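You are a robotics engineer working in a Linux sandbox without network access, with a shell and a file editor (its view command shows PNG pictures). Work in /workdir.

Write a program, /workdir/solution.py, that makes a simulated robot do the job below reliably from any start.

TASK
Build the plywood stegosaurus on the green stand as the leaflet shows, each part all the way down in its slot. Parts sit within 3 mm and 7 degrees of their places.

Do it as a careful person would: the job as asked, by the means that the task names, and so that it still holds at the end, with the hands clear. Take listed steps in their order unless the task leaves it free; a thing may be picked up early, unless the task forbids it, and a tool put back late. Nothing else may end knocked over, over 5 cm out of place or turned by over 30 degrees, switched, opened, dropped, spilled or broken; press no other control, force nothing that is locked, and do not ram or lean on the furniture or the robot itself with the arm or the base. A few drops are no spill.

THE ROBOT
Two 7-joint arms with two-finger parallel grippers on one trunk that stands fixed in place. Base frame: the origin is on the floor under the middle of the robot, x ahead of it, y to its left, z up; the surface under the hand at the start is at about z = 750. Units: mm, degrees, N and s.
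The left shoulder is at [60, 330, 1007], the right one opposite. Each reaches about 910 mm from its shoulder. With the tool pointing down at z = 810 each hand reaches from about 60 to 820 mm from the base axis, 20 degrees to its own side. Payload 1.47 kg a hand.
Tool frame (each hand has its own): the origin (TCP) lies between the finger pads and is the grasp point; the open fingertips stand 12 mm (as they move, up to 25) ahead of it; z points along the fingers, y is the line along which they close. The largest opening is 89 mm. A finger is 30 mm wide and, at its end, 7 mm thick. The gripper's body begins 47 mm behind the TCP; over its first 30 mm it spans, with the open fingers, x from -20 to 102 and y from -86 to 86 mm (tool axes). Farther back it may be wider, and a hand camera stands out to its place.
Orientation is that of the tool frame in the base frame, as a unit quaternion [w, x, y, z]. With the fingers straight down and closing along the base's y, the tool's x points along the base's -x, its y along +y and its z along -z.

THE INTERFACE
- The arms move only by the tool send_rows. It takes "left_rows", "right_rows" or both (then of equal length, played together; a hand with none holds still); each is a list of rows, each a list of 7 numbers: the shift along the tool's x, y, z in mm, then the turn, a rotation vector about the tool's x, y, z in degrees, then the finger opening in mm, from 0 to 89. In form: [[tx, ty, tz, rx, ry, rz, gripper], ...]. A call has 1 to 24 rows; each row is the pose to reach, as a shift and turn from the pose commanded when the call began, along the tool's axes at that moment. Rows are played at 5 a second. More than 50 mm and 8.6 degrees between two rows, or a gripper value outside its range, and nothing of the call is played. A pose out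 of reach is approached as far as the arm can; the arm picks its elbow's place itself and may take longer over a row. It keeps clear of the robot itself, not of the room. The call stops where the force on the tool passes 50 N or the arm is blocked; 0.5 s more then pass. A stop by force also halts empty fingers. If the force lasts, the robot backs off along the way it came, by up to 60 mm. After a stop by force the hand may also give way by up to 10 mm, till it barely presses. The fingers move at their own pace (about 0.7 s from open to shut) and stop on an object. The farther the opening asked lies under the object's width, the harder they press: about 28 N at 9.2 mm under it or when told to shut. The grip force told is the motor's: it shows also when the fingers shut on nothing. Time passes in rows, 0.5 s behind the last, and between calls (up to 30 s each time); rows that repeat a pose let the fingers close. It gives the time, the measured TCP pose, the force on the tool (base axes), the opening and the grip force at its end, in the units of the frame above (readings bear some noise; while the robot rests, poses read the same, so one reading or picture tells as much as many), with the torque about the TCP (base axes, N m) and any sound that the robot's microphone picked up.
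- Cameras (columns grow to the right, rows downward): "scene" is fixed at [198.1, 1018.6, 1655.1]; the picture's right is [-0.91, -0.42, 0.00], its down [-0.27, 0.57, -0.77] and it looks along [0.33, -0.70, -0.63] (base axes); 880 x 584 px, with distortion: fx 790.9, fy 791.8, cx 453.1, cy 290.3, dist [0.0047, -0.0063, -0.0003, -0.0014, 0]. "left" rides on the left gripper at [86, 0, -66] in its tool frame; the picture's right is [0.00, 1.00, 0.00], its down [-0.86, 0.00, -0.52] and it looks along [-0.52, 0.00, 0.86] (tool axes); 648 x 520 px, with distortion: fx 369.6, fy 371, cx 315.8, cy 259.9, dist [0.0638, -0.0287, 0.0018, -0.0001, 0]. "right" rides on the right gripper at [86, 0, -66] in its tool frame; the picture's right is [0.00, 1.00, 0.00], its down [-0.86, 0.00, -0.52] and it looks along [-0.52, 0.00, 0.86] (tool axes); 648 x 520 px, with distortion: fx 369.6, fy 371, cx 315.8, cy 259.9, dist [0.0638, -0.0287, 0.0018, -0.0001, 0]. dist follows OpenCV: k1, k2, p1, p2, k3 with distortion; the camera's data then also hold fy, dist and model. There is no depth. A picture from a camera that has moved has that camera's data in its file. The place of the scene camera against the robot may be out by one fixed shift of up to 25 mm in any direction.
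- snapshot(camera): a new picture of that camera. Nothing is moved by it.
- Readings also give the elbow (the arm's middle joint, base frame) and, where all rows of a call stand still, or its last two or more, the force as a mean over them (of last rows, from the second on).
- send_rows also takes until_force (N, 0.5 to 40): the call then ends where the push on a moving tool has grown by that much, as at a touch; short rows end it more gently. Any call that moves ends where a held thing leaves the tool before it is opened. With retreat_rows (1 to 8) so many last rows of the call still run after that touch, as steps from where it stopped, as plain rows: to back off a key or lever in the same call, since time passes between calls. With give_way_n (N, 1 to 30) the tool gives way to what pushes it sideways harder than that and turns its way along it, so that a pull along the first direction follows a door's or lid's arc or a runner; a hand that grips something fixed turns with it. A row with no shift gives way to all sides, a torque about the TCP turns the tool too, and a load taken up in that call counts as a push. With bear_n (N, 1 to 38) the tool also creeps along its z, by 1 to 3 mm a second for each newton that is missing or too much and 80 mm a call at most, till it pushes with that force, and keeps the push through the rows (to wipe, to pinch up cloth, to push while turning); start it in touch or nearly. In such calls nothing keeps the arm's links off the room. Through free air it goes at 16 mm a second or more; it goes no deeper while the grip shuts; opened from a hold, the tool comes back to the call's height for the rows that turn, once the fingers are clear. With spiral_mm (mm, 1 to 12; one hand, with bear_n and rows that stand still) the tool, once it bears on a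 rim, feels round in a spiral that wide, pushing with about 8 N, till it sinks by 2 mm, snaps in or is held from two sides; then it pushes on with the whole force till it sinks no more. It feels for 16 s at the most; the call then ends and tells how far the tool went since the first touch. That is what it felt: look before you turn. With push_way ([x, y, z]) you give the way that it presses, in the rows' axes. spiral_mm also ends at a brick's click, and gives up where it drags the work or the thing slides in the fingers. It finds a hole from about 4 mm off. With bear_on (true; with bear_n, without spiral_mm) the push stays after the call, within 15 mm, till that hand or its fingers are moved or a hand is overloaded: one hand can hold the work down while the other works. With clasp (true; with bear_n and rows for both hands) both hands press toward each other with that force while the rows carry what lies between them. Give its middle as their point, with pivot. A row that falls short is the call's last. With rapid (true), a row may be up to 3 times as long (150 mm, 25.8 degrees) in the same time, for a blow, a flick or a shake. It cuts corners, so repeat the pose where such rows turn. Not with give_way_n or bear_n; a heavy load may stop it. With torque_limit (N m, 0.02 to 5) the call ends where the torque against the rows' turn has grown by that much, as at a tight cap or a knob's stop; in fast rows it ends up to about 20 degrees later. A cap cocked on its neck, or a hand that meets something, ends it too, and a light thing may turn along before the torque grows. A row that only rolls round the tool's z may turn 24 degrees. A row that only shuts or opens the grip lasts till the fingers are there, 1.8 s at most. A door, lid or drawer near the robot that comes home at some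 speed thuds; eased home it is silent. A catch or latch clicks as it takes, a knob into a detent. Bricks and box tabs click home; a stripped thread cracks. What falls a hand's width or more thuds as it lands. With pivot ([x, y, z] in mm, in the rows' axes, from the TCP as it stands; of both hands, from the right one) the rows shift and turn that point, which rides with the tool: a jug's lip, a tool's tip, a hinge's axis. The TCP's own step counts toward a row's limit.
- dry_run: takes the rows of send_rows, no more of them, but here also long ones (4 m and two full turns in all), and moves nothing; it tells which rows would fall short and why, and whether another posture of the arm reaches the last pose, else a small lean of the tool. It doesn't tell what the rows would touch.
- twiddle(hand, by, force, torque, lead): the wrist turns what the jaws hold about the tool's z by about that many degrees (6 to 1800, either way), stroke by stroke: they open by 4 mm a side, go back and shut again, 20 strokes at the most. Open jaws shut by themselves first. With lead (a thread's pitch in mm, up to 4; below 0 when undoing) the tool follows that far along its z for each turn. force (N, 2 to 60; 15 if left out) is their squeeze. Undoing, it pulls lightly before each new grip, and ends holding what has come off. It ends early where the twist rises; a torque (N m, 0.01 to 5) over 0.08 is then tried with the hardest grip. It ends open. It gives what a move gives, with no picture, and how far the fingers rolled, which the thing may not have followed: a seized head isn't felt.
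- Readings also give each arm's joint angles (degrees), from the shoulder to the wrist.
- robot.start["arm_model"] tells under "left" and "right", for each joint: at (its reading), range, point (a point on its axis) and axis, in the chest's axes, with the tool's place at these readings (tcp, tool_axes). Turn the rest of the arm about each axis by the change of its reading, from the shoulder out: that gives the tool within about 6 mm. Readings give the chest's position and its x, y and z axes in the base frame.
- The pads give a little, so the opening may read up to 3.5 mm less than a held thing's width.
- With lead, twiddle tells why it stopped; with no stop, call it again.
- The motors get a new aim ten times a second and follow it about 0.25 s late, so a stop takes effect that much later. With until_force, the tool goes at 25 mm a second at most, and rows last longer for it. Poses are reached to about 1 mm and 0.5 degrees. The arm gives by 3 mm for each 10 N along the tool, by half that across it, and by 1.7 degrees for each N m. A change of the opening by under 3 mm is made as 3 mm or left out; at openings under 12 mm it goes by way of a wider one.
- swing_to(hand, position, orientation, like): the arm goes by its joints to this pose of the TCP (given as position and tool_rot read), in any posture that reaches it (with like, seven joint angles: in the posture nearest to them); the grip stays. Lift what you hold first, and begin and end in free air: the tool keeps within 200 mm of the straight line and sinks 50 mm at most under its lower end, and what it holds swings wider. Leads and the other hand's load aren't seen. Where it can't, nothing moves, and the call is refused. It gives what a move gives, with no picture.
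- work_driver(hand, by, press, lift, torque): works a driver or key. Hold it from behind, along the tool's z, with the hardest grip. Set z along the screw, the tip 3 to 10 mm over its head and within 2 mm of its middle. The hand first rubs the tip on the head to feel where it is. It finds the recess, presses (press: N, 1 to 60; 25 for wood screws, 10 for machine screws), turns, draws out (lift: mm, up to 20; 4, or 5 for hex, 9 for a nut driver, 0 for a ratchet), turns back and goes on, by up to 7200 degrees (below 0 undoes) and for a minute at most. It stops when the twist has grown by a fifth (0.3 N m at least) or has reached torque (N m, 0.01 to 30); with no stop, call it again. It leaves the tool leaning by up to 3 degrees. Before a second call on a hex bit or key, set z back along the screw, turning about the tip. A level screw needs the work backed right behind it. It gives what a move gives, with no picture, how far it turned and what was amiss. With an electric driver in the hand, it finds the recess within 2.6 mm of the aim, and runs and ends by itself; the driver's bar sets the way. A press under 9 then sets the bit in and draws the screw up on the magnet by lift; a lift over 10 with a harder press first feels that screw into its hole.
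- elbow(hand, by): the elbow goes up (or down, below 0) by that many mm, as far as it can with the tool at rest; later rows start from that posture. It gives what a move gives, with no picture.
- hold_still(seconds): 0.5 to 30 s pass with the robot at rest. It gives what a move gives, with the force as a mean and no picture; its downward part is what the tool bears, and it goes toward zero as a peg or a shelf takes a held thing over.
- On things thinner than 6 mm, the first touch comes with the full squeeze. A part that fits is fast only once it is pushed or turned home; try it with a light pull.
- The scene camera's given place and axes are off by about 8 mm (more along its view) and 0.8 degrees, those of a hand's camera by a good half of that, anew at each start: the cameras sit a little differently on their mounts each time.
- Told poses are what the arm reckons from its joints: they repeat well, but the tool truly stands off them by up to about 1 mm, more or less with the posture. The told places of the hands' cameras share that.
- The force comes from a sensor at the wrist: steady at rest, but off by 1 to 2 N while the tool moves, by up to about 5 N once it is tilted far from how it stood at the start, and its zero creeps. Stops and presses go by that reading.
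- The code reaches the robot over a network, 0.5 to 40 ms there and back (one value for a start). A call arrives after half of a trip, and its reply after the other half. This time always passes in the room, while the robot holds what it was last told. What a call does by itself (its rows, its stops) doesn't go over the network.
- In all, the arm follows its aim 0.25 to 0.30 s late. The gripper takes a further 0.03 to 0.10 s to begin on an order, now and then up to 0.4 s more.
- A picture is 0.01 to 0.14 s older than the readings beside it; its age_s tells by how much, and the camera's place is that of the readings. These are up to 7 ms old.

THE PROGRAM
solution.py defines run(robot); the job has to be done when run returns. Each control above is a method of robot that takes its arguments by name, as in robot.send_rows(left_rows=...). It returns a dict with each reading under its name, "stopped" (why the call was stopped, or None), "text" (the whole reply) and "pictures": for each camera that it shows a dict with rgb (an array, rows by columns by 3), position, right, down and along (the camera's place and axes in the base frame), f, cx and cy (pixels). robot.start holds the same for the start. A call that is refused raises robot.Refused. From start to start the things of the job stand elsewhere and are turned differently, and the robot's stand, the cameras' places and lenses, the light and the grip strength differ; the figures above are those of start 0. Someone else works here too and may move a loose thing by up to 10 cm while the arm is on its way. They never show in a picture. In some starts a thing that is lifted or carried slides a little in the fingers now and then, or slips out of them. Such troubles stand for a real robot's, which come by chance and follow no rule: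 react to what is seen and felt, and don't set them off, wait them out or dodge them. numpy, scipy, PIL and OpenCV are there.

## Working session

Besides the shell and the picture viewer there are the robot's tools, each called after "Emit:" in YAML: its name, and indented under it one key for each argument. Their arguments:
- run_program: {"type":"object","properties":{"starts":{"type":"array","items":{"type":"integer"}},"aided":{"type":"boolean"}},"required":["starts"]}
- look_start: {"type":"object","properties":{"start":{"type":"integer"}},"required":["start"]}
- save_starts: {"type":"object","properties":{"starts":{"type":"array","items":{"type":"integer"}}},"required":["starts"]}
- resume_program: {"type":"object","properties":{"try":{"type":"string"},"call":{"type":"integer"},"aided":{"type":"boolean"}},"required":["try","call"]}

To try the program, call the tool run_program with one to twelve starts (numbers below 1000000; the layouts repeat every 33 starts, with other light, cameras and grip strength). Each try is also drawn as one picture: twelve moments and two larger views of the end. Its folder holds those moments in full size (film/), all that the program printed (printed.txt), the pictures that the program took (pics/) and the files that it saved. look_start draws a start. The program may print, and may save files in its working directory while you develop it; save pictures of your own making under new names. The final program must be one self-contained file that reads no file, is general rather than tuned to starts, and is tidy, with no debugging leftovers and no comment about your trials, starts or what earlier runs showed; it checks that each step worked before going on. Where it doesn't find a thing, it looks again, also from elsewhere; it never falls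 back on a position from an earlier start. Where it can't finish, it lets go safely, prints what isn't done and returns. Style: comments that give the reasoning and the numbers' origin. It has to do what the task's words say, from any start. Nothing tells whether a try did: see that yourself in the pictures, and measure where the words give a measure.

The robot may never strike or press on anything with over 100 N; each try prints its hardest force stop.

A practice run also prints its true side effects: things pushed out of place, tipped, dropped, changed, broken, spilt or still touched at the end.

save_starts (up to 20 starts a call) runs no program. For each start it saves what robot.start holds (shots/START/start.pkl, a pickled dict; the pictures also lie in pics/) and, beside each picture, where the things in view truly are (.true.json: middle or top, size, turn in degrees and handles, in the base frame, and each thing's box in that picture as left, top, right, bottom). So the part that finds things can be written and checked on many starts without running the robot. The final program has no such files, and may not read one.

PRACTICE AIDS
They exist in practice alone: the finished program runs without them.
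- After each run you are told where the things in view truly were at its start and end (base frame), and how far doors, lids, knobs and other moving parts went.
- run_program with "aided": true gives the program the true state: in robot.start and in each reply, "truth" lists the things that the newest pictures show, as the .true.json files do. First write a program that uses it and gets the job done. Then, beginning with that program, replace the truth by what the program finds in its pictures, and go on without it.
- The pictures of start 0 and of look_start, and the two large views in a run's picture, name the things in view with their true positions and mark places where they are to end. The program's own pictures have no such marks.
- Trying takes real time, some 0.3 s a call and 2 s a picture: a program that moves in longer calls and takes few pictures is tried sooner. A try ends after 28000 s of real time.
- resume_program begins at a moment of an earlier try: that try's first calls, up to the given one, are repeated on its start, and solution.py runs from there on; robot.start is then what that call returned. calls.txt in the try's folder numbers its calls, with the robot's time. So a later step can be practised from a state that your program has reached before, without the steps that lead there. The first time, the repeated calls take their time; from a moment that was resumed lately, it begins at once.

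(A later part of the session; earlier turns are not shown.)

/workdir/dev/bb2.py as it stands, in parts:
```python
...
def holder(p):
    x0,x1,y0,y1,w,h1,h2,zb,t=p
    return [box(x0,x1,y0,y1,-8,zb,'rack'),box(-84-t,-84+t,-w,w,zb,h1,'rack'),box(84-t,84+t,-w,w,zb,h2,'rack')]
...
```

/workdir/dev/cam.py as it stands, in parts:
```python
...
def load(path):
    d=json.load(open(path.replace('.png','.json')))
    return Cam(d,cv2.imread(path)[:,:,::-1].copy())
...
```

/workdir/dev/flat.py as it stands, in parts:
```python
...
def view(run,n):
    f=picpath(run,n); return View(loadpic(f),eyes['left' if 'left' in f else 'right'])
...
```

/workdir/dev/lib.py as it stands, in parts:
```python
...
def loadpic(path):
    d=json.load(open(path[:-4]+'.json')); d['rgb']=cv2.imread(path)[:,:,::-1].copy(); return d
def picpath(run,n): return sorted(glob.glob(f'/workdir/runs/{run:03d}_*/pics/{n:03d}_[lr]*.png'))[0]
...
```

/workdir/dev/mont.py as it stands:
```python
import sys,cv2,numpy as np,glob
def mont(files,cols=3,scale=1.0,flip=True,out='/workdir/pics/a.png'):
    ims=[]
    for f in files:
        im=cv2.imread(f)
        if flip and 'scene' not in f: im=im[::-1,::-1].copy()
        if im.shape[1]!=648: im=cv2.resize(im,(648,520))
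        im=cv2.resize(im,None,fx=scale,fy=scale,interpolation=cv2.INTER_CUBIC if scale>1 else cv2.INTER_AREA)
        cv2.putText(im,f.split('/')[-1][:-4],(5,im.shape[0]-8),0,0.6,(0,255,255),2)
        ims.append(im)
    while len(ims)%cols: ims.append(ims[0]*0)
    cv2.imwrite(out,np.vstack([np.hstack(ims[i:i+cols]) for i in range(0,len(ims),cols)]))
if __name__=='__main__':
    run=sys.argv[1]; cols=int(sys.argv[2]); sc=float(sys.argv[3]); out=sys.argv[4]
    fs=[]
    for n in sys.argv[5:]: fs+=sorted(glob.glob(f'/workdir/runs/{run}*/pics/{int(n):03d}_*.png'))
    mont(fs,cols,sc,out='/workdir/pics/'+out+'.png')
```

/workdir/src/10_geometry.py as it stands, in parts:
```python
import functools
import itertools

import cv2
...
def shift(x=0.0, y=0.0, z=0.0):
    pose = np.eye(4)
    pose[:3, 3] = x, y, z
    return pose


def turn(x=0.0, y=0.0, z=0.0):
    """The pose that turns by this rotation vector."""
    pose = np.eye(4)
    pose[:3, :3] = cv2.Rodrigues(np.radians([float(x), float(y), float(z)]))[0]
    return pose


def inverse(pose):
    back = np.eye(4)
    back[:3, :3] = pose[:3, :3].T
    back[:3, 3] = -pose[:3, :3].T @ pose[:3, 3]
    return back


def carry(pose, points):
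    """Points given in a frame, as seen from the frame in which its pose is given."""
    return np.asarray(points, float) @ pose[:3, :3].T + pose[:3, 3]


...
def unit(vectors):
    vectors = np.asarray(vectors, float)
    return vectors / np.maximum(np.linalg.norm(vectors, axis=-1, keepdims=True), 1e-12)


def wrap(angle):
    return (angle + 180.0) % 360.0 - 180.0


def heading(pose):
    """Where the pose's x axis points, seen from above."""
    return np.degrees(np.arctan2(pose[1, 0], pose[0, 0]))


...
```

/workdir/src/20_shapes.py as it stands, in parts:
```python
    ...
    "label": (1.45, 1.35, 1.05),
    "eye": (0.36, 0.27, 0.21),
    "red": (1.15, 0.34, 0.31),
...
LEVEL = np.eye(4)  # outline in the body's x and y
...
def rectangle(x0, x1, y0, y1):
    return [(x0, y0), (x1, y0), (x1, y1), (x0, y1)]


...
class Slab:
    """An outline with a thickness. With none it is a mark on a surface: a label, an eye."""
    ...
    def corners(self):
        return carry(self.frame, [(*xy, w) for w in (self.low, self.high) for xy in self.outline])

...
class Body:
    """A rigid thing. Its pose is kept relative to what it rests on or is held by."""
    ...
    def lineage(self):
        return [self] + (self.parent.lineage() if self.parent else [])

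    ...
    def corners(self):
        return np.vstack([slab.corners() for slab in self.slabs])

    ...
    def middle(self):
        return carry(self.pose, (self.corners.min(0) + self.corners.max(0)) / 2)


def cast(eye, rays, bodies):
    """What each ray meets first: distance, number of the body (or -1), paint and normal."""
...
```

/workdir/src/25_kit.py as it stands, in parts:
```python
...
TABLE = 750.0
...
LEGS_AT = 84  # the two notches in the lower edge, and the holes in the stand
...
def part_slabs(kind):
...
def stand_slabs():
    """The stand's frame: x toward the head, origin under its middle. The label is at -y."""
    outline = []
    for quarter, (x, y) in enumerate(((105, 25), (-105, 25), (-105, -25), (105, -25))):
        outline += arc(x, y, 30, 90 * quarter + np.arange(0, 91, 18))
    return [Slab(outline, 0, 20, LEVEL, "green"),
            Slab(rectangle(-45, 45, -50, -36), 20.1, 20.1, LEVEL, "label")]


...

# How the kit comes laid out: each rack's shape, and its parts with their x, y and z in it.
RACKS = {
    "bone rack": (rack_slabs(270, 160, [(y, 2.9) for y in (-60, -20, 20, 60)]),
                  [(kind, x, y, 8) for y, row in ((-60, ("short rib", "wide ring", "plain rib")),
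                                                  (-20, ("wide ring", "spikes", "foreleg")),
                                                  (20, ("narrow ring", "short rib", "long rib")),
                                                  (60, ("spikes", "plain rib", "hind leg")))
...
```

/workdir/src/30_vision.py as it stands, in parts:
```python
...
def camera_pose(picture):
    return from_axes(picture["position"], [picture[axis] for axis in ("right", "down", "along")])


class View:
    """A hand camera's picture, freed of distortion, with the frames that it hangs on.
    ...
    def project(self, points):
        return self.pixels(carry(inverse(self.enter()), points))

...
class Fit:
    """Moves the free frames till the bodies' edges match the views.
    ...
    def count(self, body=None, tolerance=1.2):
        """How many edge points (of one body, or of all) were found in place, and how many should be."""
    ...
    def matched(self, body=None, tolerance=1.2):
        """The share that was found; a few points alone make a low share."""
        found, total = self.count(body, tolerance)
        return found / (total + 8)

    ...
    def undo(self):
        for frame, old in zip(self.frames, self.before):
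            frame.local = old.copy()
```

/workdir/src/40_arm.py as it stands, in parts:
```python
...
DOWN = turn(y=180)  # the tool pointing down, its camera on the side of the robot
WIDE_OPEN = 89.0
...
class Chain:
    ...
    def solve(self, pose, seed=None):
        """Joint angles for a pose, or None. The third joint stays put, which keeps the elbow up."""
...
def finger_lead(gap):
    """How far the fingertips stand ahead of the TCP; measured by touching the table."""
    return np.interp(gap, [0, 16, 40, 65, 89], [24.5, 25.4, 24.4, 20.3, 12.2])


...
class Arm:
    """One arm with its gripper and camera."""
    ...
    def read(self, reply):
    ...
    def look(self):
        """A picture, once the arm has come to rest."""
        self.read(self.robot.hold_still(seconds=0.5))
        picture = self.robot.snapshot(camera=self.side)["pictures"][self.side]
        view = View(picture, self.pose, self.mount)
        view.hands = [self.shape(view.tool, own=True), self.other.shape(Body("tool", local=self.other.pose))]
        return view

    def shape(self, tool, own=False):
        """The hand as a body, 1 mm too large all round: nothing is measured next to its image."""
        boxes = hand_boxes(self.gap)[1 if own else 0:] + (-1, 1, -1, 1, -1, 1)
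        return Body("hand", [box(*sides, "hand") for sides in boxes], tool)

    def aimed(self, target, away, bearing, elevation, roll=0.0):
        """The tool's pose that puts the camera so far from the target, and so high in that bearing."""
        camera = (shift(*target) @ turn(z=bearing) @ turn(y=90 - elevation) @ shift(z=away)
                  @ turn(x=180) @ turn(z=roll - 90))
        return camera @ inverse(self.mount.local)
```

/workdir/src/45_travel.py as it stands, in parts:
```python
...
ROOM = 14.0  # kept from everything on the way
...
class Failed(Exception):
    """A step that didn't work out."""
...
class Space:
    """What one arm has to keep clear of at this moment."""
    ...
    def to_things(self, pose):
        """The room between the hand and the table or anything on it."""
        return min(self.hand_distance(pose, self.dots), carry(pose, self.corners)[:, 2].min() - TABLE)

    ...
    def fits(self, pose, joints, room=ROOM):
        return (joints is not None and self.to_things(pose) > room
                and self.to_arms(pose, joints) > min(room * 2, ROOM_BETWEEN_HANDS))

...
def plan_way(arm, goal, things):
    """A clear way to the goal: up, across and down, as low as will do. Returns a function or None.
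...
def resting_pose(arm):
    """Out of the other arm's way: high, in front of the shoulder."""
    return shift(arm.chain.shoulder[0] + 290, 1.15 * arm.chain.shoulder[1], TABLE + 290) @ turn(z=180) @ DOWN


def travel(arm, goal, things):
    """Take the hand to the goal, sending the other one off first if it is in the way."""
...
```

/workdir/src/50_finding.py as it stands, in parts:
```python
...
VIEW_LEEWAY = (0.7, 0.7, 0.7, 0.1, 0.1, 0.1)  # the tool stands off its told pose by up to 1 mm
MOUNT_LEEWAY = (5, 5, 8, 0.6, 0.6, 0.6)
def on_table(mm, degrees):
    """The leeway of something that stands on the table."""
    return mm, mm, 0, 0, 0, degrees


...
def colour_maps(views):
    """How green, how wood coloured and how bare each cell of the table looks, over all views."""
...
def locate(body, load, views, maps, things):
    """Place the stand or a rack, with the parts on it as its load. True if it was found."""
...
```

Emit:
run_program:
  starts: [0]
  aided: true

```text
start 0: the program ran to its end; ended at 35 s after 26 calls; force stops 0; side effects: none; picture: runs/013_start0/film.png
truly, at the start (base frame, mm): model stand middle [561.0, 109.0, 760.0], turned -54.0 degrees; hind leg frame middle [769.0, 478.0, 815.0], turned -3.0 degrees; foreleg frame middle [765.0, 398.0, 808.0], turned -3.0 degrees; short rib middle [579.0, 368.0, 787.0], turned -3.0 degrees; small back plate middle [588.0, -224.0, 779.0], turned -98.0 degrees; small back plate middle [627.0, -310.0, 779.0], turned -98.0 degrees; plain rib middle [678.0, 483.0, 790.0], turned -3.0 degrees; long rib middle [767.0, 438.0, 796.0], turned -3.0 degrees; large back plate middle [577.0, -304.0, 784.0], turned -98.0 degrees; large back plate middle [687.0, -238.0, 784.0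], turned -98.0 degrees; plain rib middle [762.0, 358.0, 790.0], turned -3.0 degrees; short rib middle [675.0, 443.0, 787.0], turned -3.0 degrees; small back plate middle [638.0, -231.0, 779.0], turned -98.0 degrees; small back plate middle [676.0, -317.0, 779.0], turned -98.0 degrees; wide bone ring middle [581.0, 408.0, 777.0], turned -3.0 degrees; wide bone ring middle [671.0, 363.0, 777.0], turned -3.0 degrees
truly, at the end (base frame, mm): model stand middle [527.0, 95.0, 760.0], turned -65.0 degrees; hind leg frame middle [769.0, 478.0, 815.0], turned -3.0 degrees; foreleg frame middle [765.0, 398.0, 808.0], turned -3.0 degrees; short rib middle [579.0, 368.0, 787.0], turned -3.0 degrees; small back plate middle [588.0, -224.0, 779.0], turned -98.0 degrees; plain rib middle [678.0, 483.0, 790.0], turned -3.0 degrees; long rib middle [767.0, 438.0, 796.0], turned -3.0 degrees; large back plate middle [687.0, -238.0, 784.0], turned -98.0 degrees; plain rib middle [762.0, 358.0, 790.0], turned -3.0 degrees; short rib middle [675.0, 443.0, 787.0], turned -3.0 degrees; small back plate middle [638.0, -231.0, 779.0], turned -98.0 degrees; wide bone ring middle [581.0, 408.0, 777.0], turned -3.0 degrees; wide bone ring middle [671.0, 363.0, 777.0], turned -3.0 degrees; narrow bone ring middle [583.0, 448.0, 773.0], turned -3.0 degrees; tail spike fork middle [586.0, 488.0, 782.0], turned -3.0 degrees; tail spike fork middle [673.0, 403.0, 782.0], turned -3.0 degrees
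stand [561.0, 109.0, 760.0] -54.0
touch [561.2 109.5 782.6] [-0.3  0.3  1. ] stopped in row 4 (left hand): the force on the tool changed by as much as was asked; the commanded pose now lies on the row's line, as far along as the tool got
bear [562.2 108.9 781.9] [-4.2  2.9 15.8] None
drag [-51.4   0.1  -0.7] [ 8.1  2.8 14.2] None
stand [554.0, 102.0, 760.0] -59.0
touch [605.7  15.8 795.6] [-0.4  0.3  0.7] stopped in row 4 (left hand): the force on the tool changed by as much as was asked; the commanded pose now lies on the row's line, as far along as the tool got
bear [605.8  15.6 795.5] [-6.8  3.3 15.5] None
drag [-76.   -3.2  -0.3] [ 0.6 -0.6 15.6] None
stand [527.0, 95.0, 760.0] -65.0
touch [527.6  94.4 782.5] [0.7 0.4 0.6] stopped in row 4 (left hand): the force on the tool changed by as much as was asked; the commanded pose now lies on the row's line, as far along as the tool got
bear [528.4  93.3 782. ] [-5.8  2.5 19.3] None
drag [ 2.9 -1.2 -4.6] [-1.6 -0.1 16.3] None
stand [527.0, 95.0, 760.0] -65.0
```

```bash
cd /workdir && python3 dev/mont.py 012 2 0.9 a 3 7 10 14; cat runs/012*/pics/000_left.json; python3 - <<'EOF'
import pickle
st=pickle.load(open('/workdir/shots/0/start.pkl','rb'))
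print(st.keys()); print(st['arm_model']['left'])
for s in range(0,33,3):
    st=pickle.load(open(f'/workdir/shots/{s}/start.pkl','rb')); print(s,st['left_position'],st['right_position'],st['chest position'],st['left_tool_rot'],st['pictures']['scene']['position'])
EOF
```

```text
{"position": [348.1, 158.3, 1121.5], "right": [0.0011, 1.0, -0.0007], "down": [0.8551, -0.0006, 0.5185], "along": [0.5185, -0.001, -0.8551], "f": 369.6, "cx": 315.8, "cy": 259.9, "fy": 371.0, "dist": [0.0638, -0.0287, 0.0018, -0.0001, 0], "model": "radial", "age_s": 0.027}dict_keys(['stopped', 'text', 't', 'left_position', 'left_tool_rot', 'left_contact_force', 'left_wrist_torque', 'left_finger_gap', 'left_gripper_force', 'left_joint angles', 'left_elbow', 'right_position', 'right_tool_rot', 'right_contact_force', 'right_wrist_torque', 'right_finger_gap', 'right_gripper_force', 'right_joint angles', 'right_elbow', 'chest position', 'chest axes', 'pictures', 'arm_model'])
{'at': [66.21, -13.88, -35.49, 112.99, -8.16, 78.46, -146.85], 'range': [[-175.0, 175.0], [-116.0, 118.0], [-175.0, 175.0], [-3.0, 181.0], [-175.0, 175.0], [-95.0, 178.0], [-175.0, 175.0]], 'point': [[60.0, 330.0, 0.0], [60.0, 330.0, 0.0], [31.7, 394.3, 284.4], [76.3, 368.6, 294.7], [376.1, 185.9, 301.6], [376.1, 185.9, 301.6], [439.7, 144.3, 204.6]], 'axis': [[0.0, 0.0, -1.0], [0.915, 0.4034, 0.0], [0.0968, -0.2195, -0.9708], [0.5177, 0.8441, -0.1392], [-0.8203, 0.536, 0.1994], [0.547, 0.8372, -0.0002], [-0.0005, 0.0006, 1.0]], 'slides': [False, False, False, False, False, False, False], 'tcp': [439.8, 144.2, 54.8], 'tool_axes': [[-1.0, 0.0001, -0.0005], [0.0001, 1.0, -0.0006], [0.0005, -0.0006, -1.0]]}
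0 [439.8, 144.1, 1061.8] [480.6, -231.9, 1011.8] [0.1, 0.1, 1006.8] [0.0, 0.0, 1.0, 0.0] [ 198.1 1018.6 1655.1]
3 [444.3, 129.4, 1029.6] [385.7, -256.1, 1051.6] [-0.0, 0.1, 1007.0] [0.0, 0.001, 1.0, 0.001] [ 365.6  543.9 1665.7]
6 [439.4, 146.0, 1063.3] [421.7, -190.2, 1079.3] [-0.1, -0.0, 1006.9] [0.0, 0.0, 1.0, 0.0] [ 360.5  744.3 1500.4]
9 [437.0, 151.7, 1031.2] [481.5, -258.5, 1017.1] [0.0, 0.2, 1007.1] [0.0, 0.0, 1.0, 0.0] [  37.6  693.6 1450.7]
12 [457.6, 69.1, 996.6] [437.9, -265.2, 1099.6] [0.0, 0.1, 1006.9] [0.0, 0.0, 1.0, 0.0] [ 210.7  126.2 1754.2]
15 [449.6, 108.3, 1047.6] [410.2, -215.0, 1051.4] [-0.0, -0.1, 1007.1] [0.0, 0.001, 1.0, 0.0] [  76.7  719.7 1428.5]
18 [402.0, 229.1, 1103.3] [465.2, -649.6, 1102.1] [-0.0, 0.1, 1006.8] [0.0, 0.0, 1.0, 0.0] [ 149.8 1079.5 1687.7]
21 [372.3, 121.7, 1093.8] [379.4, -264.4, 1082.2] [-0.0, -0.1, 1007.0] [0.001, 0.0, 1.0, 0.0] [ 258.   552.2 1598.4]
24 [349.7, 176.4, 1101.2] [482.1, -189.0, 993.7] [0.2, 0.1, 1007.0] [0.0, 0.0, 1.0, 0.0] [ 158.   747.7 1435.7]
27 [437.7, 150.1, 1038.8] [440.6, -140.0, 1031.0] [0.0, -0.1, 1007.0] [0.0, 0.0, 1.0, 0.0] [ 201.8  725.4 1470.2]
30 [377.1, 106.5, 1082.4] [347.9, -179.8, 1101.0] [-0.1, 0.1, 1007.0] [0.0, 0.0, 1.0, 0.0] [ 337.3 -513.5 1616.9]
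```

View /workdir/pics/a.png

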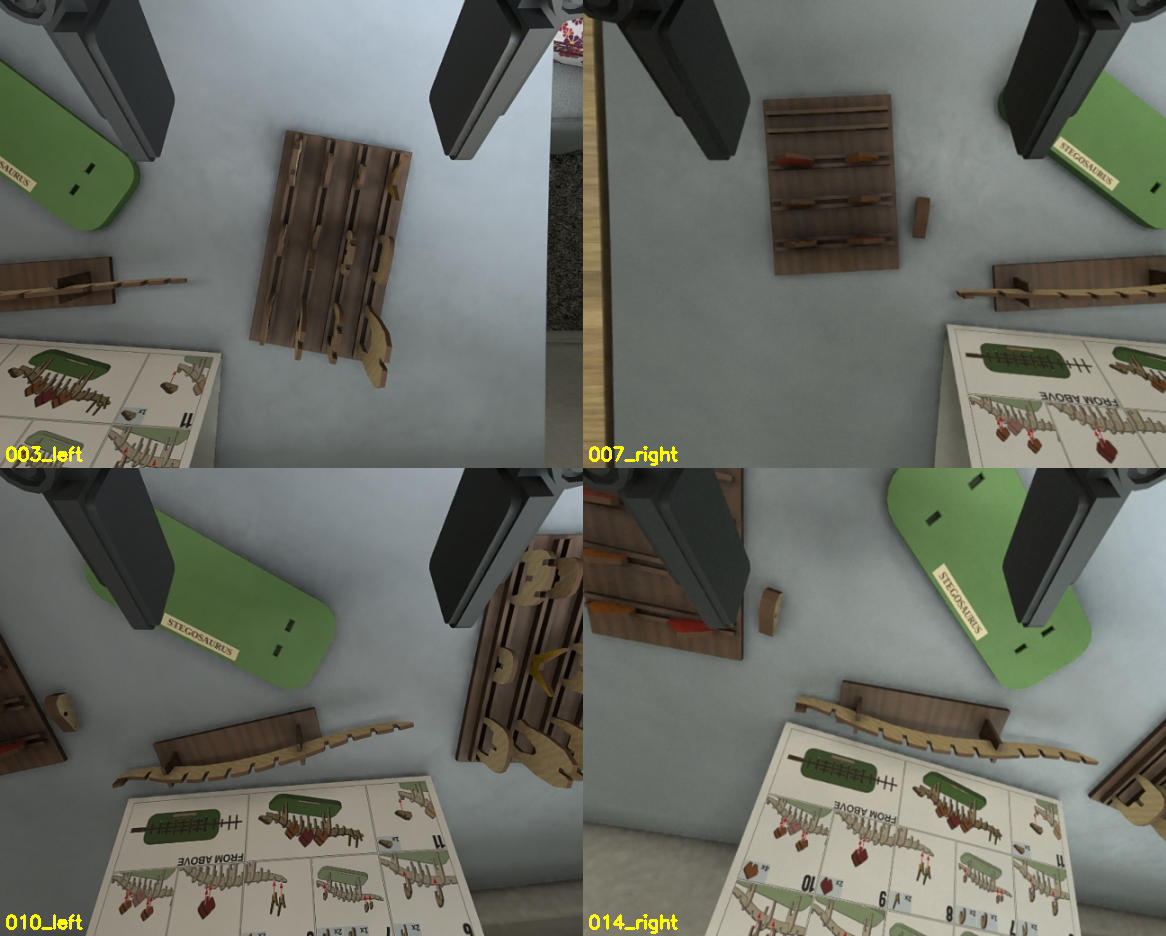

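```bash
cd /workdir && cat dev/layouts.py | head -50; python3 - <<'EOF'
import pickle
d=pickle.load(open('/workdir/dev/layouts.pkl','rb')); print(type(d)); print(d[0] if not isinstance(d,dict) else list(d.items())[0])
EOF
python3 - <<'EOF'
import cv2,numpy as np
ims=[cv2.resize(cv2.imread(f'/workdir/shots/{s}/pics/000_scene.png'),None,fx=0.5,fy=0.5,interpolation=cv2.INTER_AREA) for s in (1,2,3,4,6,10,11,18,28)]
cv2.imwrite('/workdir/pics/a.png',np.vstack([np.hstack(ims[i:i+3]) for i in range(0,9,3)]))
EOF
```

```text
exec(open('/workdir/dev/lib.py').read())
out={}; ims=[]
for s in range(33):
    st=pickle.load(open(f'/workdir/shots/{s}/start.pkl','rb')); p=st['pictures']['scene']
    v=View(p,camera_pose(p),Body('m'))
    tr=json.load(open(f'/workdir/shots/{s}/pics/000_scene.true.json'))['things']
    g=lambda n:[t for t in tr if t['name']==n]
    stand=Body('stand',stand_slabs(),local=shift(*g('model stand')[0]['centre'][:2],750)@turn(z=g('model stand')[0]['yaw']))
    racks={n:Body(n,RACKS[n][0]) for n in RACKS}
    load={n:[Body(k,part_slabs(k),racks[n],shift(x,y,z)) for k,x,y,z in RACKS[n][1]] for n in RACKS}
    h=g('hind leg frame')[0]; racks['bone rack'].local=shift(*h['centre'][:2],750)@turn(z=h['yaw'])@shift(-92,-60)
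    pl=g('large back plate')+g('small back plate'); racks['plate rack'].local=shift(*np.mean([t['centre'][:2] for t in pl],0),750)@turn(z=pl[0]['yaw'])@shift(0,-20)
    known=[stand,racks['bone rack'],racks['plate rack']]+load['bone rack']+load['plate rack']
    # camera from boxes
    P=[];U=[]
    for t in tr:
        if 'box' in t and t['name']!='model stand': P.append(t['centre']); U.append([(t['box'][0]+t['box'][2])/2,(t['box'][1]+t['box'][3])/2])
    from scipy.optimize import least_squares
    T0=v.tool.local.copy()
    def res(x):
        v.tool.local=T0@from_step(x); return np.r_[(v.project(np.array(P))-U).ravel()/3,x/[20,20,20,1,1,1]]
    res(least_squares(res,np.zeros(6),loss='soft_l1').x)
    f=Fit([v],known,[],{v.tool:[10,10,10,.5,.5,.5]},(8,5,3,2))
    maps=colour_maps([v])
    ok=locate(racks['holder'],load['holder'],[v],maps,known)
    out[s]={n:b.pose for n,b in [('stand',stand)]+list(racks.items())}
    print(s,round(f.matched(),2),ok,*[f"{n[:5]} {T[0,3]:.0f},{T[1,3]:.0f},{heading(T):.0f} |" for n,T in out[s].items()])
    from rect import rectify
    im=rectify(v.project,v.rgb,shift(0,0,750)@turn(z=-90),(-750,600),(200,1150),0.3)[:,:,::-1].copy()
    for n,b in [('stand',stand)]+list(racks.items()):
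        q=carry(b.pose,np.c_[b.slabs[0].outline,0*b.slabs[0].outline[:,0]]); cv2.polylines(im,[np.c_[(750-q[:,1])*.3,(1150-q[:,0])*.3].astype(np.int32)],True,(0,255,255),1)
    cv2.putText(im,str(s),(5,20),0,.6,(0,0,255),2); ims.append(im)
pickle.dump(out,open('/workdir/dev/layouts.pkl','wb')); sheet(ims,6)
<class 'dict'>
(0, {'stand': array([[ 5.87785252e-01,  8.09016994e-01,  0.00000000e+00,
         5.61000000e+02],
       [-8.09016994e-01,  5.87785252e-01,  0.00000000e+00,
         1.09000000e+02],
       [ 0.00000000e+00,  0.00000000e+00,  1.00000000e+00,
         7.50000000e+02],
       [ 0.00000000e+00,  0.00000000e+00,  0.00000000e+00,
         1.00000000e+00]]), 'bone rack': array([[ 9.98629535e-01,  5.23359562e-02,  0.00000000e+00,
         6.73985925e+02],
       [-5.23359562e-02,  9.98629535e-01,  0.00000000e+00,
         4.22897136e+02],
       [ 0.00000000e+00,  0.00000000e+00,  1.00000000e+00,
         7.50000000e+02],
       [ 0.00000000e+00,  0.00000000e+00,  0.00000000e+00,
         1.00000000e+00]]), 'plate rack': array([[-1.39173101e-01,  9.90268069e-01,  0.00000000e+00,
         6.12361305e+02],
       [-9.90268069e-01, -1.39173101e-01,  0.00000000e+00,
        -2.67883205e+02],
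       [ 0.00000000e+00,  0.00000000e+00,  1.00000000e+00,
         7.50000000e+02],
       [ 0.00000000e+00,  0.00000000e+00,  0.00000000e+00,
         1.00000000e+00]]), 'holder': array([[ 5.53426055e-03,  9.99984686e-01, -3.93235558e-13,
         7.50509740e+02],
       [-9.99984686e-01,  5.53426055e-03, -1.32516556e-10,
         5.20229037e+01],
       [-1.32512351e-10,  1.12661069e-12,  1.00000000e+00,
         7.50000000e+02],
       [ 0.00000000e+00,  0.00000000e+00,  0.00000000e+00,
         1.00000000e+00]])})
```

View /workdir/pics/a.png

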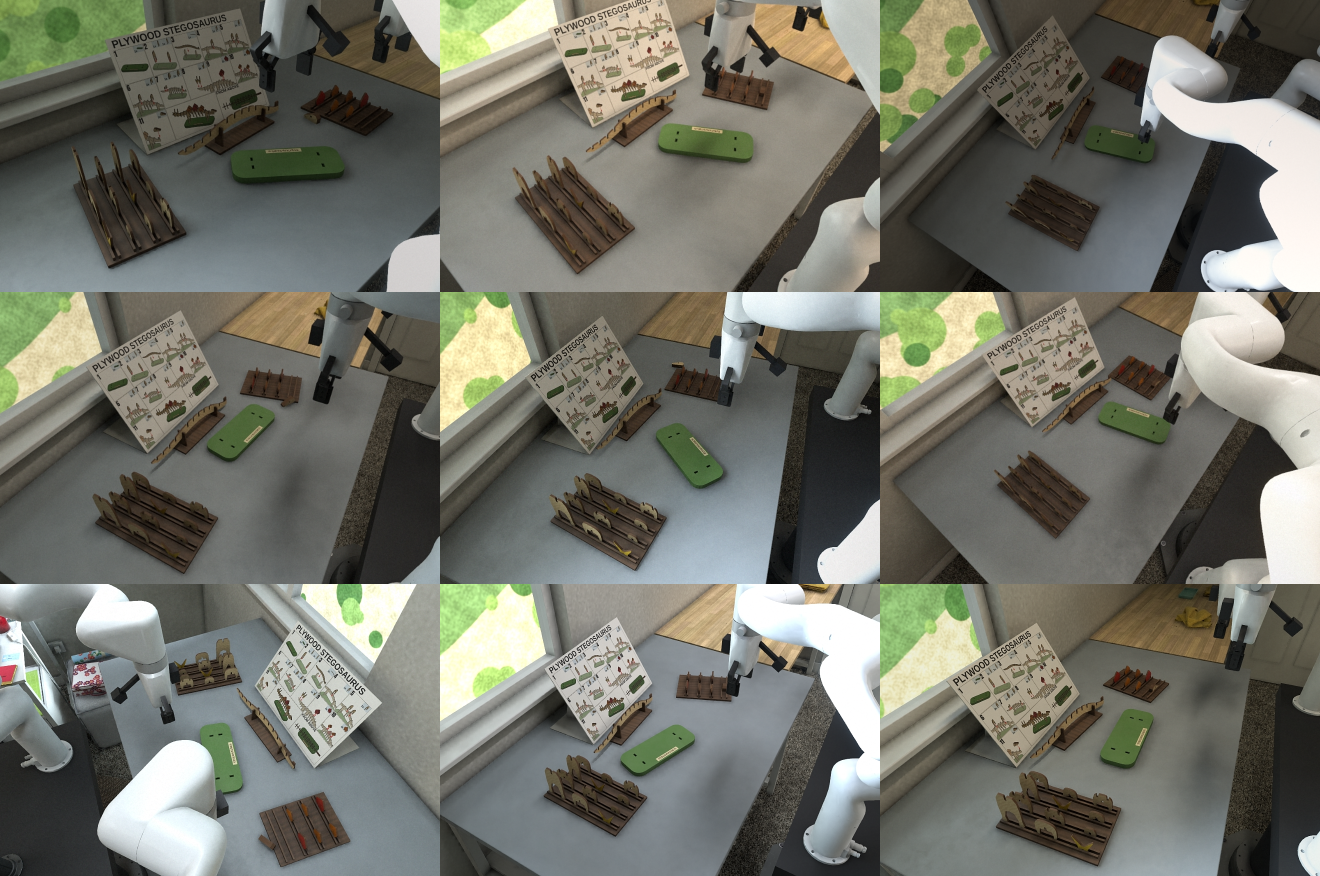

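```bash
cd /workdir && cat > dev/leaf.py <<'EOF'
exec(open('/workdir/dev/lib.py').read())
from scipy.optimize import least_squares
lay=pickle.load(open('dev/layouts.pkl','rb'))
# start 1: corners from hand views (montage px, flipped, scale .9) and scene
log,mL,mR=pickle.load(open('runs/012_start1/log.pkl','rb'))
def ray(n,i,m,px):
    p=loadpic(picpath(12,n)); K=np.array([[p['f'],0,p['cx']],[0,p['fy'],p['cy']],[0,0,1]])
    u=np.array([647-px[0]/0.9,519-px[1]/0.9]); q=cv2.undistortPoints(u.reshape(1,1,2),K,np.array(p['dist'])).ravel()
    T=log[i][1]@m; return T[:3,3],unit(T[:3,:3]@np.r_[q,1])
def tri(rs):
    A=sum(np.eye(3)-np.outer(d,d) for o,d in rs); b=sum((np.eye(3)-np.outer(d,d))@o for o,d in rs); return np.linalg.solve(A,b)
a=tri([ray(3,0,mL,(222,352)),ray(10,2,mL,(430,775-468)),ray(14,3,mR,(1060-583,800-468))])
b=tri([ray(7,1,mR,(946-583,324)),ray(10,2,mL,(128,798-468)),ray(14,3,mR,(788-583,723-468))])
print(a,b,np.linalg.norm(a-b))
st=pickle.load(open('shots/1/start.pkl','rb')); p=st['pictures']['scene']; v=View(p,camera_pose(p),Body('m'))
px=np.array([[293,308],[213,80],[495,18]],float)
def res(x):
    T=shift(*x[:2],752)@turn(z=x[2])@turn(x=-x[3]); W=np.linalg.norm(a-b)/2
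    return np.r_[(v.project(carry(T,[[-W,0,0],[-W,0,x[4]],[W,0,x[4]]]))-px).ravel(),(carry(T,[[-W,0,0],[W,0,0]])-[a,b])[:,:2].ravel()/5]
r=least_squares(res,[800,80,-90,25,300]); print(r.x,r.fun)
EOF
python3 dev/leaf.py
```

```text
[778.3  280.59 745.02] [ 741.35 -142.49  749.98] 424.7187565326298
[754.73  62.24 -96.02  24.87 302.35] [-3.07  1.85  4.16 -1.52 -2.58  0.84 -0.26 -1.43 -1.78 -1.29]
```

```bash
cd /workdir && python3 - <<'EOF'
import re
s=open('src/20_shapes.py').read()
s=s.replace('''    "eye": (0.36''','''    "paper": (1.60, 1.50, 1.35),
    "eye": (0.36''')
open('src/20_shapes.py','w').write(s)
s=open('src/25_kit.py').read()
s=s.replace('''# How the kit comes laid out''','''def leaflet_slabs():
    """An A3 board that leans back by 25 degrees; the origin is in the middle of its lower edge."""
    return [Slab(rectangle(-211, 211, 1, 299), -3, 0, turn(x=65), "paper")]


# How the kit comes laid out''')
open('src/25_kit.py','w').write(s)
EOF
cat > dev/leaf2.py <<'EOF'
exec(open('/workdir/dev/lib.py').read())
lay=pickle.load(open('dev/layouts.pkl','rb')); ims=[]
for s in range(33):
    st=pickle.load(open(f'/workdir/shots/{s}/start.pkl','rb')); p=st['pictures']['scene']
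    v=View(p,camera_pose(p),Body('m'))
    stand=Body('stand',stand_slabs(),local=lay[s]['stand'])
    racks={n:Body(n,RACKS[n][0],local=lay[s][n]) for n in RACKS}
    known=[stand]+list(racks.values())+[Body(k,part_slabs(k),racks[n],shift(x,y,z)) for n in RACKS for k,x,y,z in RACKS[n][1]]
    f=Fit([v],known,[],{v.tool:[10,10,10,.5,.5,.5]},(12,8,5,3,2),spacing=6)
    H=lay[s]['holder']; b=Body('leaflet',leaflet_slabs()); res=[]
    for dx,dy,a in itertools.product((-70,-30,10),(55,95),(-8,8)):
        b.local=H@shift(dx,dy)@turn(z=a); f=Fit([v],[b],[],{b:on_table(30,10)},(25,15,8,4),spacing=10); res.append((f.matched(tolerance=2.5),b.local))
    m,b.local=max(res,key=lambda r:r[0]); lay[s]['leaflet']=b.local; r=inverse(H)@b.local
    print(s,round(m,2),r[:2,3].round(),round(heading(r)),'abs',b.local[:2,3].round(),round(heading(b.local)),'holder',H[:2,3].round(),round(heading(H)))
pickle.dump(lay,open('dev/layouts.pkl','wb'))
EOF
python3 dev/leaf2.py
```

```text
0 0.16 [-27.  59.] -3 abs [809.  79.] -92 holder [751.  52.] -90
1 0.27 [-5. 46.] 7 abs [731.  37.] -79 holder [685.  29.] -86
2 0.2 [40. 84.] -7 abs [769. 140.] -96 holder [684. 177.] -88
3 0.47 [16. 75.] -6 abs [829.  57.] -90 holder [753.  65.] -83
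4 0.32 [31. 89.] 1 abs [826.  40.] -94 holder [740.  78.] -95
5 0.3 [-13.  81.] 3 abs [830. 135.] -96 holder [747. 135.] -99
6 0.33 [-21.  72.] 10 abs [834.  31.] -90 holder [760.  23.] -100
7 0.28 [-78.  65.] -12 abs [762. 161.] -103 holder [696.  83.] -90
8 0.42 [-47.  29.] -1 abs [708.  93.] -89 holder [680.  46.] -88
9 0.22 [ 9. 39.] 5 abs [723.  60.] -82 holder [684.  67.] -87
10 0.33 [-10.  80.] -3 abs [837.  46.] -95 holder [756.  39.] -93
11 0.4 [-10.  79.] -3 abs [849. 108.] -89 holder [771.  92.] -86
12 0.0 [-70.  55.] -8 abs [-70.  55.] -8 holder [0. 0.] 0
13 0.71 [25. 69.] -10 abs [767.   5.] -92 holder [695.  20.] -82
14 0.31 [85. 69.] 2 abs [755. -19.] -85 holder [682.  63.] -87
15 0.25 [-66.  90.] -14 abs [764. 146.] -92 holder [689.  64.] -78
16 0.28 [-13.  61.] -6 abs [752. 108.] -97 holder [691.  97.] -92
17 0.24 [ -8. 104.] -8 abs [ -8. 104.] -8 holder [0. 0.] 0
18 0.21 [68. 33.] 9 abs [837. 114.] -79 holder [802. 182.] -88
19 0.53 [-10.  80.] 7 abs [766.  59.] -86 holder [685.  54.] -93
20 0.32 [-46. 101.] -9 abs [775. 128.] -87 holder [686.  62.] -78
21 0.33 [15. 92.] -3 abs [828.  64.] -93 holder [736.  79.] -90
22 0.07 [-68.  68.] -5 abs [-68.  68.] -5 holder [0. 0.] 0
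23 0.28 [-90.  70.] 11 abs [834. 221.] -89 holder [750. 144.] -100
24 0.32 [-145.   22.] 0 abs [710. 236.] -88 holder [694.  91.] -88
25 0.06 [-4. 44.] -12 abs [-4. 44.] -12 holder [0. 0.] 0
26 0.32 [68. 66.] 0 abs [800.   5.] -89 holder [734.  73.] -89
27 0.33 [-29.  98.] 8 abs [822. 101.] -91 holder [720.  86.] -98
28 0.4 [-43.  88.] 8 abs [891. 179.] -91 holder [798. 150.] -99
29 0.36 [-43.  73.] -4 abs [863. 158.] -92 holder [792. 112.] -87
30 0.64 [46. 62.] 0 abs [751.  19.] -89 holder [687.  63.] -88
31 0.32 [ 13. 100.] 4 abs [822.  39.] -87 holder [723.  55.] -92
32 0.43 [-68.  82.] 3 abs [834. 116.] -91 holder [748.  54.] -94
```

```bash
cd /workdir && python3 - <<'EOF'
s=open('src/20_shapes.py').read()
s=s.replace('''    "paper": (1.60, 1.50, 1.35),
''','''    "hole": (0.22, 0.28, 0.18),
''')
open('src/20_shapes.py','w').write(s)
s=open('src/25_kit.py').read()
a=s.index('def leaflet_slabs'); b=s.index('# How the kit comes laid out')
s=s[:a]+'''def leaflet_slabs():
    """Room for the leaflet, an A3 board that leans back by 25 degrees behind the holder.

    It is only to be kept clear of, so it is taken as 60 mm wider than it is on either side
    and as touching the holder, in whose frame it is given.
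    """
    return [Slab(rectangle(-290, 250, 0, 300), -3, 0, shift(y=35) @ turn(x=65), "label")]


'''+s[b:]
s=s.replace('''    return [Slab(outline, 0, 20, LEVEL, "green"),
            Slab(rectangle(-45, 45, -50, -36), 20.1, 20.1, LEVEL, "label")]''','''    holes = [rectangle(x - 3.1, x + 3.1, side * y - 6.6, side * y + 6.6)
             for x, y in ((-LEGS_AT, 23), (LEGS_AT, 16)) for side in (-1, 1)]
    return [Slab(outline, 0, 20, LEVEL, "green"),
            Slab(rectangle(-45, 45, -50, -36), 20.1, 20.1, LEVEL, "label")] + [
        Slab(hole, 20.1, 20.1, LEVEL, "hole") for hole in holes]''')
open('src/25_kit.py','w').write(s)
s=open('src/10_geometry.py').read()
s=s.replace("import functools\n","import functools\nimport heapq\n")
open('src/10_geometry.py','w').write(s)
EOF
cat > src/55_bench.py <<'EOF'


# ----------------------------------------------------------------------------------------------
# The bench: what is known to be where, and looking at it
# ----------------------------------------------------------------------------------------------

# Views of the whole table from 430 mm away: hand, spot looked at, bearing and elevation.
SURVEYS = [[("left", 620, 380, 180, 88), ("right", 620, -230, 180, 88),
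            ("left", 640, 120, 170, 70), ("right", 680, -30, 195, 62)],
           [("left", 480, 420, 180, 75), ("right", 480, -300, 180, 75),
            ("left", 450, 120, 150, 80), ("right", 450, -20, 210, 80),
            ("left", 700, 480, 200, 65), ("right", 700, -330, 160, 65)]]
WELL_MATCHED = 0.55  # things in their place match by 0.7 to 0.95, a wrong pose by under 0.4


class Bench:
    """Both arms and everything on the table."""

    def __init__(self, robot):
        self.arms = {side: Arm(robot, side) for side in ("left", "right")}
        self.arms["left"].other, self.arms["right"].other = self.arms["right"], self.arms["left"]
        self.stand = Body("stand", stand_slabs())
        self.racks = {name: Body(name, slabs) for name, (slabs, _) in RACKS.items()}
        self.parts = [Body(kind, part_slabs(kind), self.racks[name], shift(*place))
                      for name, (_, layout) in RACKS.items() for kind, *place in layout]
        self.found = []  # the stand, the racks and loose parts, once their place is known
        self.leaflet = None

    def family(self, root):
        """A thing with all that it carries."""
        return [root] + [part for part in self.parts if root in part.lineage()[1:]]

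    @property
    def things(self):
        return [body for root in self.found for body in self.family(root)]

    @property
    def obstacles(self):
        return self.things + ([self.leaflet] if self.leaflet else [])

    def go(self, arm, goal):
        travel(arm, goal, self.obstacles)

    def survey(self, wanted):
        """Find the stand or racks from high up; what is missed is looked for from elsewhere."""
        views = []
        for spots in SURVEYS:
            for side, x, y, bearing, elevation in spots:
                arm = self.arms[side]
                self.go(arm, arm.aimed((x, y, TABLE), 430, bearing, elevation))
                views.append(arm.look())
            maps = colour_maps(views)
            for root in list(wanted):
                if locate(root, self.family(root)[1:], views, maps, self.things):
                    wanted.remove(root)
                    self.found += [root] * (root not in self.found)
            if not wanted:
                return views
        raise Failed(f"the {wanted[0].name} can't be found")

    def viewpoints(self, arm, points, choices):
        """Those tool poses among the choices (see Arm.aimed) that are clear and show the points."""
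        space, target = Space(arm, self.obstacles), points.mean(0)
        screens = self.things + [arm.other.shape(Body("tool", local=arm.other.pose))]
        for choice in choices:
            pose = arm.aimed(target, *choice)
            if space.fits(pose, arm.chain.solve(pose), ROOM + 12):
                eye = (pose @ arm.mount.local)[:3, 3]
                far = cast(eye, unit(points - eye), screens)[0]
                if np.mean(far > np.linalg.norm(points - eye, axis=1) - 8) > 0.7:
                    yield pose

    def look_at(self, arm, points, choices):
        """A picture from the first viewpoint that can be got to, or None."""
        for pose in itertools.islice(self.viewpoints(arm, points, choices), 6):
            way = plan_way(arm, pose, self.obstacles)
            if way and way():
                return arm.look()
        return None

    def check(self, root, view, slack=6):
        """Follow a thing that may have shifted a little. If it isn't there, it is sought: False."""
        fit = Fit([view] if view else [], self.family(root), self.things,
                  {root: on_table(slack, slack / 3)}, (2 * slack, slack, 4, 2), spacing=5)
        if fit.matched(tolerance=1.8) > WELL_MATCHED:
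            return True
        fit.undo()
        self.survey([root])
        return False

    def calibrate(self, views):
        """Fit the cameras' mounts, which sit off their told places, along with the things seen."""
        free = {root: on_table(10, 3) for root in self.found}
        free.update({view.tool: VIEW_LEEWAY for view in views})
        free.update({arm.mount: MOUNT_LEEWAY for arm in self.arms.values()})
        return Fit(views, self.things, [], free, (12, 7, 4, 2), spacing=6)

    def calibration_views(self):
        """The bare stand from all round: only turning the hand shows where its camera sits."""
        views, spots = [], carry(self.stand.pose, [(x, 0, 20) for x in (-LEGS_AT, 0, LEGS_AT)])
        for side, sign in (("left", 1), ("right", -1)):
            for away, bearing, elevation, roll in ((230, 0, 60, 180), (250, 90, 35, 180), (230, 150, 50, 180),
                                                   (250, -80, 65, 180), (330, 120, 85, 0)):
                choices = [(away, sign * (bearing + off), elevation + up, roll)
                           for up in (0, 10) for off in (0, 20, -20, 40, -40)]
                views.append(self.look_at(self.arms[side], spots, choices))
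            self.go(self.arms[side], resting_pose(self.arms[side]))
        return [view for view in views if view]
EOF
cat > src/60_stand.py <<'EOF'


# ----------------------------------------------------------------------------------------------
# Bringing the stand into reach. Each rack is in reach of one arm only, so the stand has to be where
# both can work on it: crosswise in front of the robot. At 110 mm it is too wide to grip; it is pushed.
# ----------------------------------------------------------------------------------------------

WORK_X, WORK_Y, WORK_HEADING = 440.0, 30.0, -90.0
NEAREST_X = 300.0  # the table's edge is at 280 at the most
RUN_UP = 12.0


def stand_pushes():
    """Each push as the hand's pose in the stand's frame and the stand's motion per mm.

    The open fingers touch at two points 96 mm apart, so the stand keeps square with the hand.
    That holds for straight pushes, and for turns about a point 170 mm from its middle.
    """
    hand = shift(z=6 + finger_lead(WIDE_OPEN)) @ DOWN
    for half in (0, 180):
        side, end = turn(z=half + 90), turn(z=half)
        for slant in (0, 20, -20):
            yield side @ shift(x=-70) @ hand, np.r_[(side @ turn(z=slant))[:2, 0], 0]
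        yield end @ shift(x=-143) @ hand, np.r_[end[:2, 0], 0]
        for way in (1, -1):
            yield side @ shift(-70, -52 * way) @ hand, np.r_[side[:2, 0], way * np.degrees(1 / 170)]


def pushed(motion, length):
    """Where the stand gets to, in its own frame, after that many mm."""
    angle = motion[2] * length
    chord = length * np.sinc(angle / 360)
    return turn(z=angle / 2) @ shift(*(motion[:2] * chord)) @ turn(z=angle / 2)


def stand_room(pose, dots):
    """The distance from the stand's rim (a box with corners of radius 30) to the nearest dot."""
    out = np.maximum(np.abs(carry(inverse(pose), dots)[:, :2]) - (105, 25), 0)
    return np.linalg.norm(out, axis=1).min() - 30


def work_place(dots):
    """The free place nearest to the best one, with room round it for head and tail too."""
    def demerit(offset):
        pose = shift(WORK_X + offset[0], WORK_Y + offset[1], TABLE) @ turn(z=WORK_HEADING)
        room = min(stand_room(pose @ shift(x), dots) for x in (-100, 0, 40))
        return np.hypot(*offset) + 10 * max(40 - room, 0), pose
    return min(map(demerit, itertools.product(range(-60, 61, 20), range(-60, 101, 20))),
               key=lambda result: result[0])[1]


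def plan_push(bench, stand, goal, others):
    """The first push of a short series that takes the stand to the goal: arm, hand poses, result.

    A best-first search; a push is checked only when its turn comes, as checking is the slow part.
    """
    dots = np.vstack([carry(body.pose, body.dots) for body in others])
    dots = dots[dots[:, 2] < TABLE + 60]
    spaces = [Space(arm, others, WIDE_OPEN, other=False) for arm in bench.arms.values()]
    rim, ends = bench.stand.slabs[0].corners(), [(-135, 0, 0), (135, 0, 0)]
    pushes = list(itertools.product(stand_pushes(), (12, 25, 50, 90, 140, 200)))

    def remaining(pose):
        return (np.linalg.norm(pose[:2, 3] - goal[:2, 3])
                + 2.5 * abs(wrap(heading(pose) - heading(goal))))

    def carry_out(pose, hand, motion, length):
        way = [pose @ pushed(motion, mm) for mm in np.linspace(0, length, length // 25 + 2)]
        least = min(stand_room(pose, dots) - 2, 10)
        if any(stand_room(at, dots) < least or carry(at, rim)[:, 0].min() < NEAREST_X for at in way):
            return None
        nearer = sorted(spaces, key=lambda space: np.linalg.norm(space.arm.chain.shoulder - (pose @ hand)[:3, 3]))
        for space, half in itertools.product(nearer, (0, 180)):
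            back = shift(x=RUN_UP)
            poses = [at @ turn(z=half) for at in [pose @ hand @ back] + [at @ hand for at in way] + [way[-1] @ hand @ back]]
            joints = None
            for at in [shift(z=60) @ poses[0]] + poses:
                joints = space.arm.chain.solve(at, joints) if space.to_things(at) > 4 else None
                if joints is None:
                    break
            else:
                return space.arm, poses, way[-1]
        return None

    queue, seen, order = [(0, 0, 0, stand, None, None)], set(), itertools.count(1)
    while queue and len(seen) < 600:
        _, _, spent, pose, push, first = heapq.heappop(queue)
        after = pose @ pushed(push[0][1], push[1]) if push else pose
        cell = (*np.rint(after[:2, 3] / 15), round(heading(after) / 5))
        step = cell not in seen and (push is None or carry_out(pose, *push[0], push[1]))
        if not step:
            continue
        seen.add(cell)
        first = first or (push and step)
        if push and remaining(after) < 18:
            return first
        for (hand, motion), length in pushes:
            cost = spent + 45 + remaining(after @ pushed(motion, length))
            heapq.heappush(queue, (cost, next(order), spent + 45, after, ((hand, motion), length), first))
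    return None
EOF
cat > dev/pushsim.py <<'EOF'
exec(open('/workdir/dev/lib.py').read())
lay=pickle.load(open('dev/layouts.pkl','rb'))
class Rb: pass
def bench_for(s):
    r=Rb(); r.start=pickle.load(open(f'shots/{s}/start.pkl','rb')); b=Bench(r)
    b.stand.local=lay[s]['stand']
    for n in RACKS: b.racks[n].local=lay[s][n]
    if np.abs(lay[s]['holder'][:2,3]).max()==0: b.racks['holder'].local=shift(max(700,lay[s]['stand'][0,3]+175),80,750)@turn(z=-90)
    b.found=[b.stand]+list(b.racks.values()); b.leaflet=Body('leaflet',leaflet_slabs(),local=b.racks['holder'].pose)
    return b
if __name__=='__main__':
  rng=np.random.default_rng(0)
  for s in map(int,sys.argv[1:]) if len(sys.argv)>1 else range(33):
    b=bench_for(s); others=[t for t in b.obstacles if t is not b.stand]; t0=time.time()
    goal=work_place(np.vstack([carry(t.pose,t.dots) for t in others])); log=[]
    S=b.stand.local; n=0
    print(s,S[:2,3].round(),round(heading(S)),'goal',goal[:2,3],end=' ')
    while np.linalg.norm(S[:2,3]-goal[:2,3])>22 or abs(wrap(heading(S)-heading(goal)))>6:
        p=plan_push(b,S,goal,others)
        if not p or n>14: print('FAIL',end=' '); break
        S=p[2]@shift(*rng.normal(0,2,2))@turn(z=rng.normal(0,1)); n+=1
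        print(p[0].side[0],end='')
    print(' ',n,'%.1fs'%(time.time()-t0))
EOF
timeout 550 python3 dev/pushsim.py
```

```text
0 [561. 109.] -54 goal [440.  30.] llr  3 0.3s
1 [502.  49.] 53 goal [440.  30.] rlrll  5 0.5s
2 [485. 121.] 32 goal [440.  90.] lrlrl  5 0.7s
3 [550.  85.] 14 goal [440.  30.] lrrr  4 0.9s
4 [610.  17.] -99 goal [440.  30.] lrlrl  5 7.4s
5 [626. 183.] 91 goal [440.  30.] lllrll  6 7.9s
6 [537. 118.] -39 goal [440.  30.] lll  3 0.5s
7 [501.  81.] -60 goal [420.  30.] ll  2 0.2s
8 [532.  19.] -105 goal [440.  30.] ll  2 0.4s
9 [510.  80.] 109 goal [420. 110.] lrllllll  8 3.7s
10 [546.  -4.] 15 goal [440.  30.] rllr  4 0.8s
11 [580.  79.] 76 goal [440.  30.] llrll  5 1.1s
12 [530. -21.] 143 goal [440.  30.] lrllllr  7 2.1s
13 [487.  70.] -173 goal [440.  30.] lrl  3 0.6s
14 [484.  34.] 164 goal [420.  50.] rllrll  6 1.5s
15 [529. 124.] -87 goal [440.  30.] ll  2 0.4s
16 [480.  88.] -108 goal [380. 110.] ll  2 0.2s
17 [530.  22.] -142 goal [440.  30.] rlll  4 1.6s
18 [642. 249.] -109 goal [440.  30.] llll  4 0.7s
19 [538. 115.] 79 goal [440.  30.] rllrlrl  7 1.7s
20 [494. 143.] 59 goal [440.  30.] llrlrr  6 2.2s
21 [566.   3.] 124 goal [440.  30.] lrrllr  6 1.5s
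22 [492. 183.] 173 goal [420.  50.] lllll  5 0.8s
23 [544. 214.] -177 goal [440.  70.] llllll  6 1.2s
24 [491. 106.] -43 goal [400.  30.] ll  2 0.2s
25 [510.  31.] 57 goal [440.  30.] rlrllll  7 5.4s
26 [532. 108.] -101 goal [440.  30.] lll  3 0.5s
27 [536.  72.] 123 goal [440.  30.] llllll  6 1.3s
28 [622. 125.] -87 goal [440.  30.] l  1 0.2s
29 [596. 157.] -7 goal [440.  30.] lrll  4 1.5s
30 [495.  71.] 2 goal [440.  30.] lrll  4 3.5s
31 [531.  99.] 168 goal [440.  30.] lrlll  5 1.2s
32 [549.  27.] 16 goal [440.  30.] rllr  4 0.6s
```

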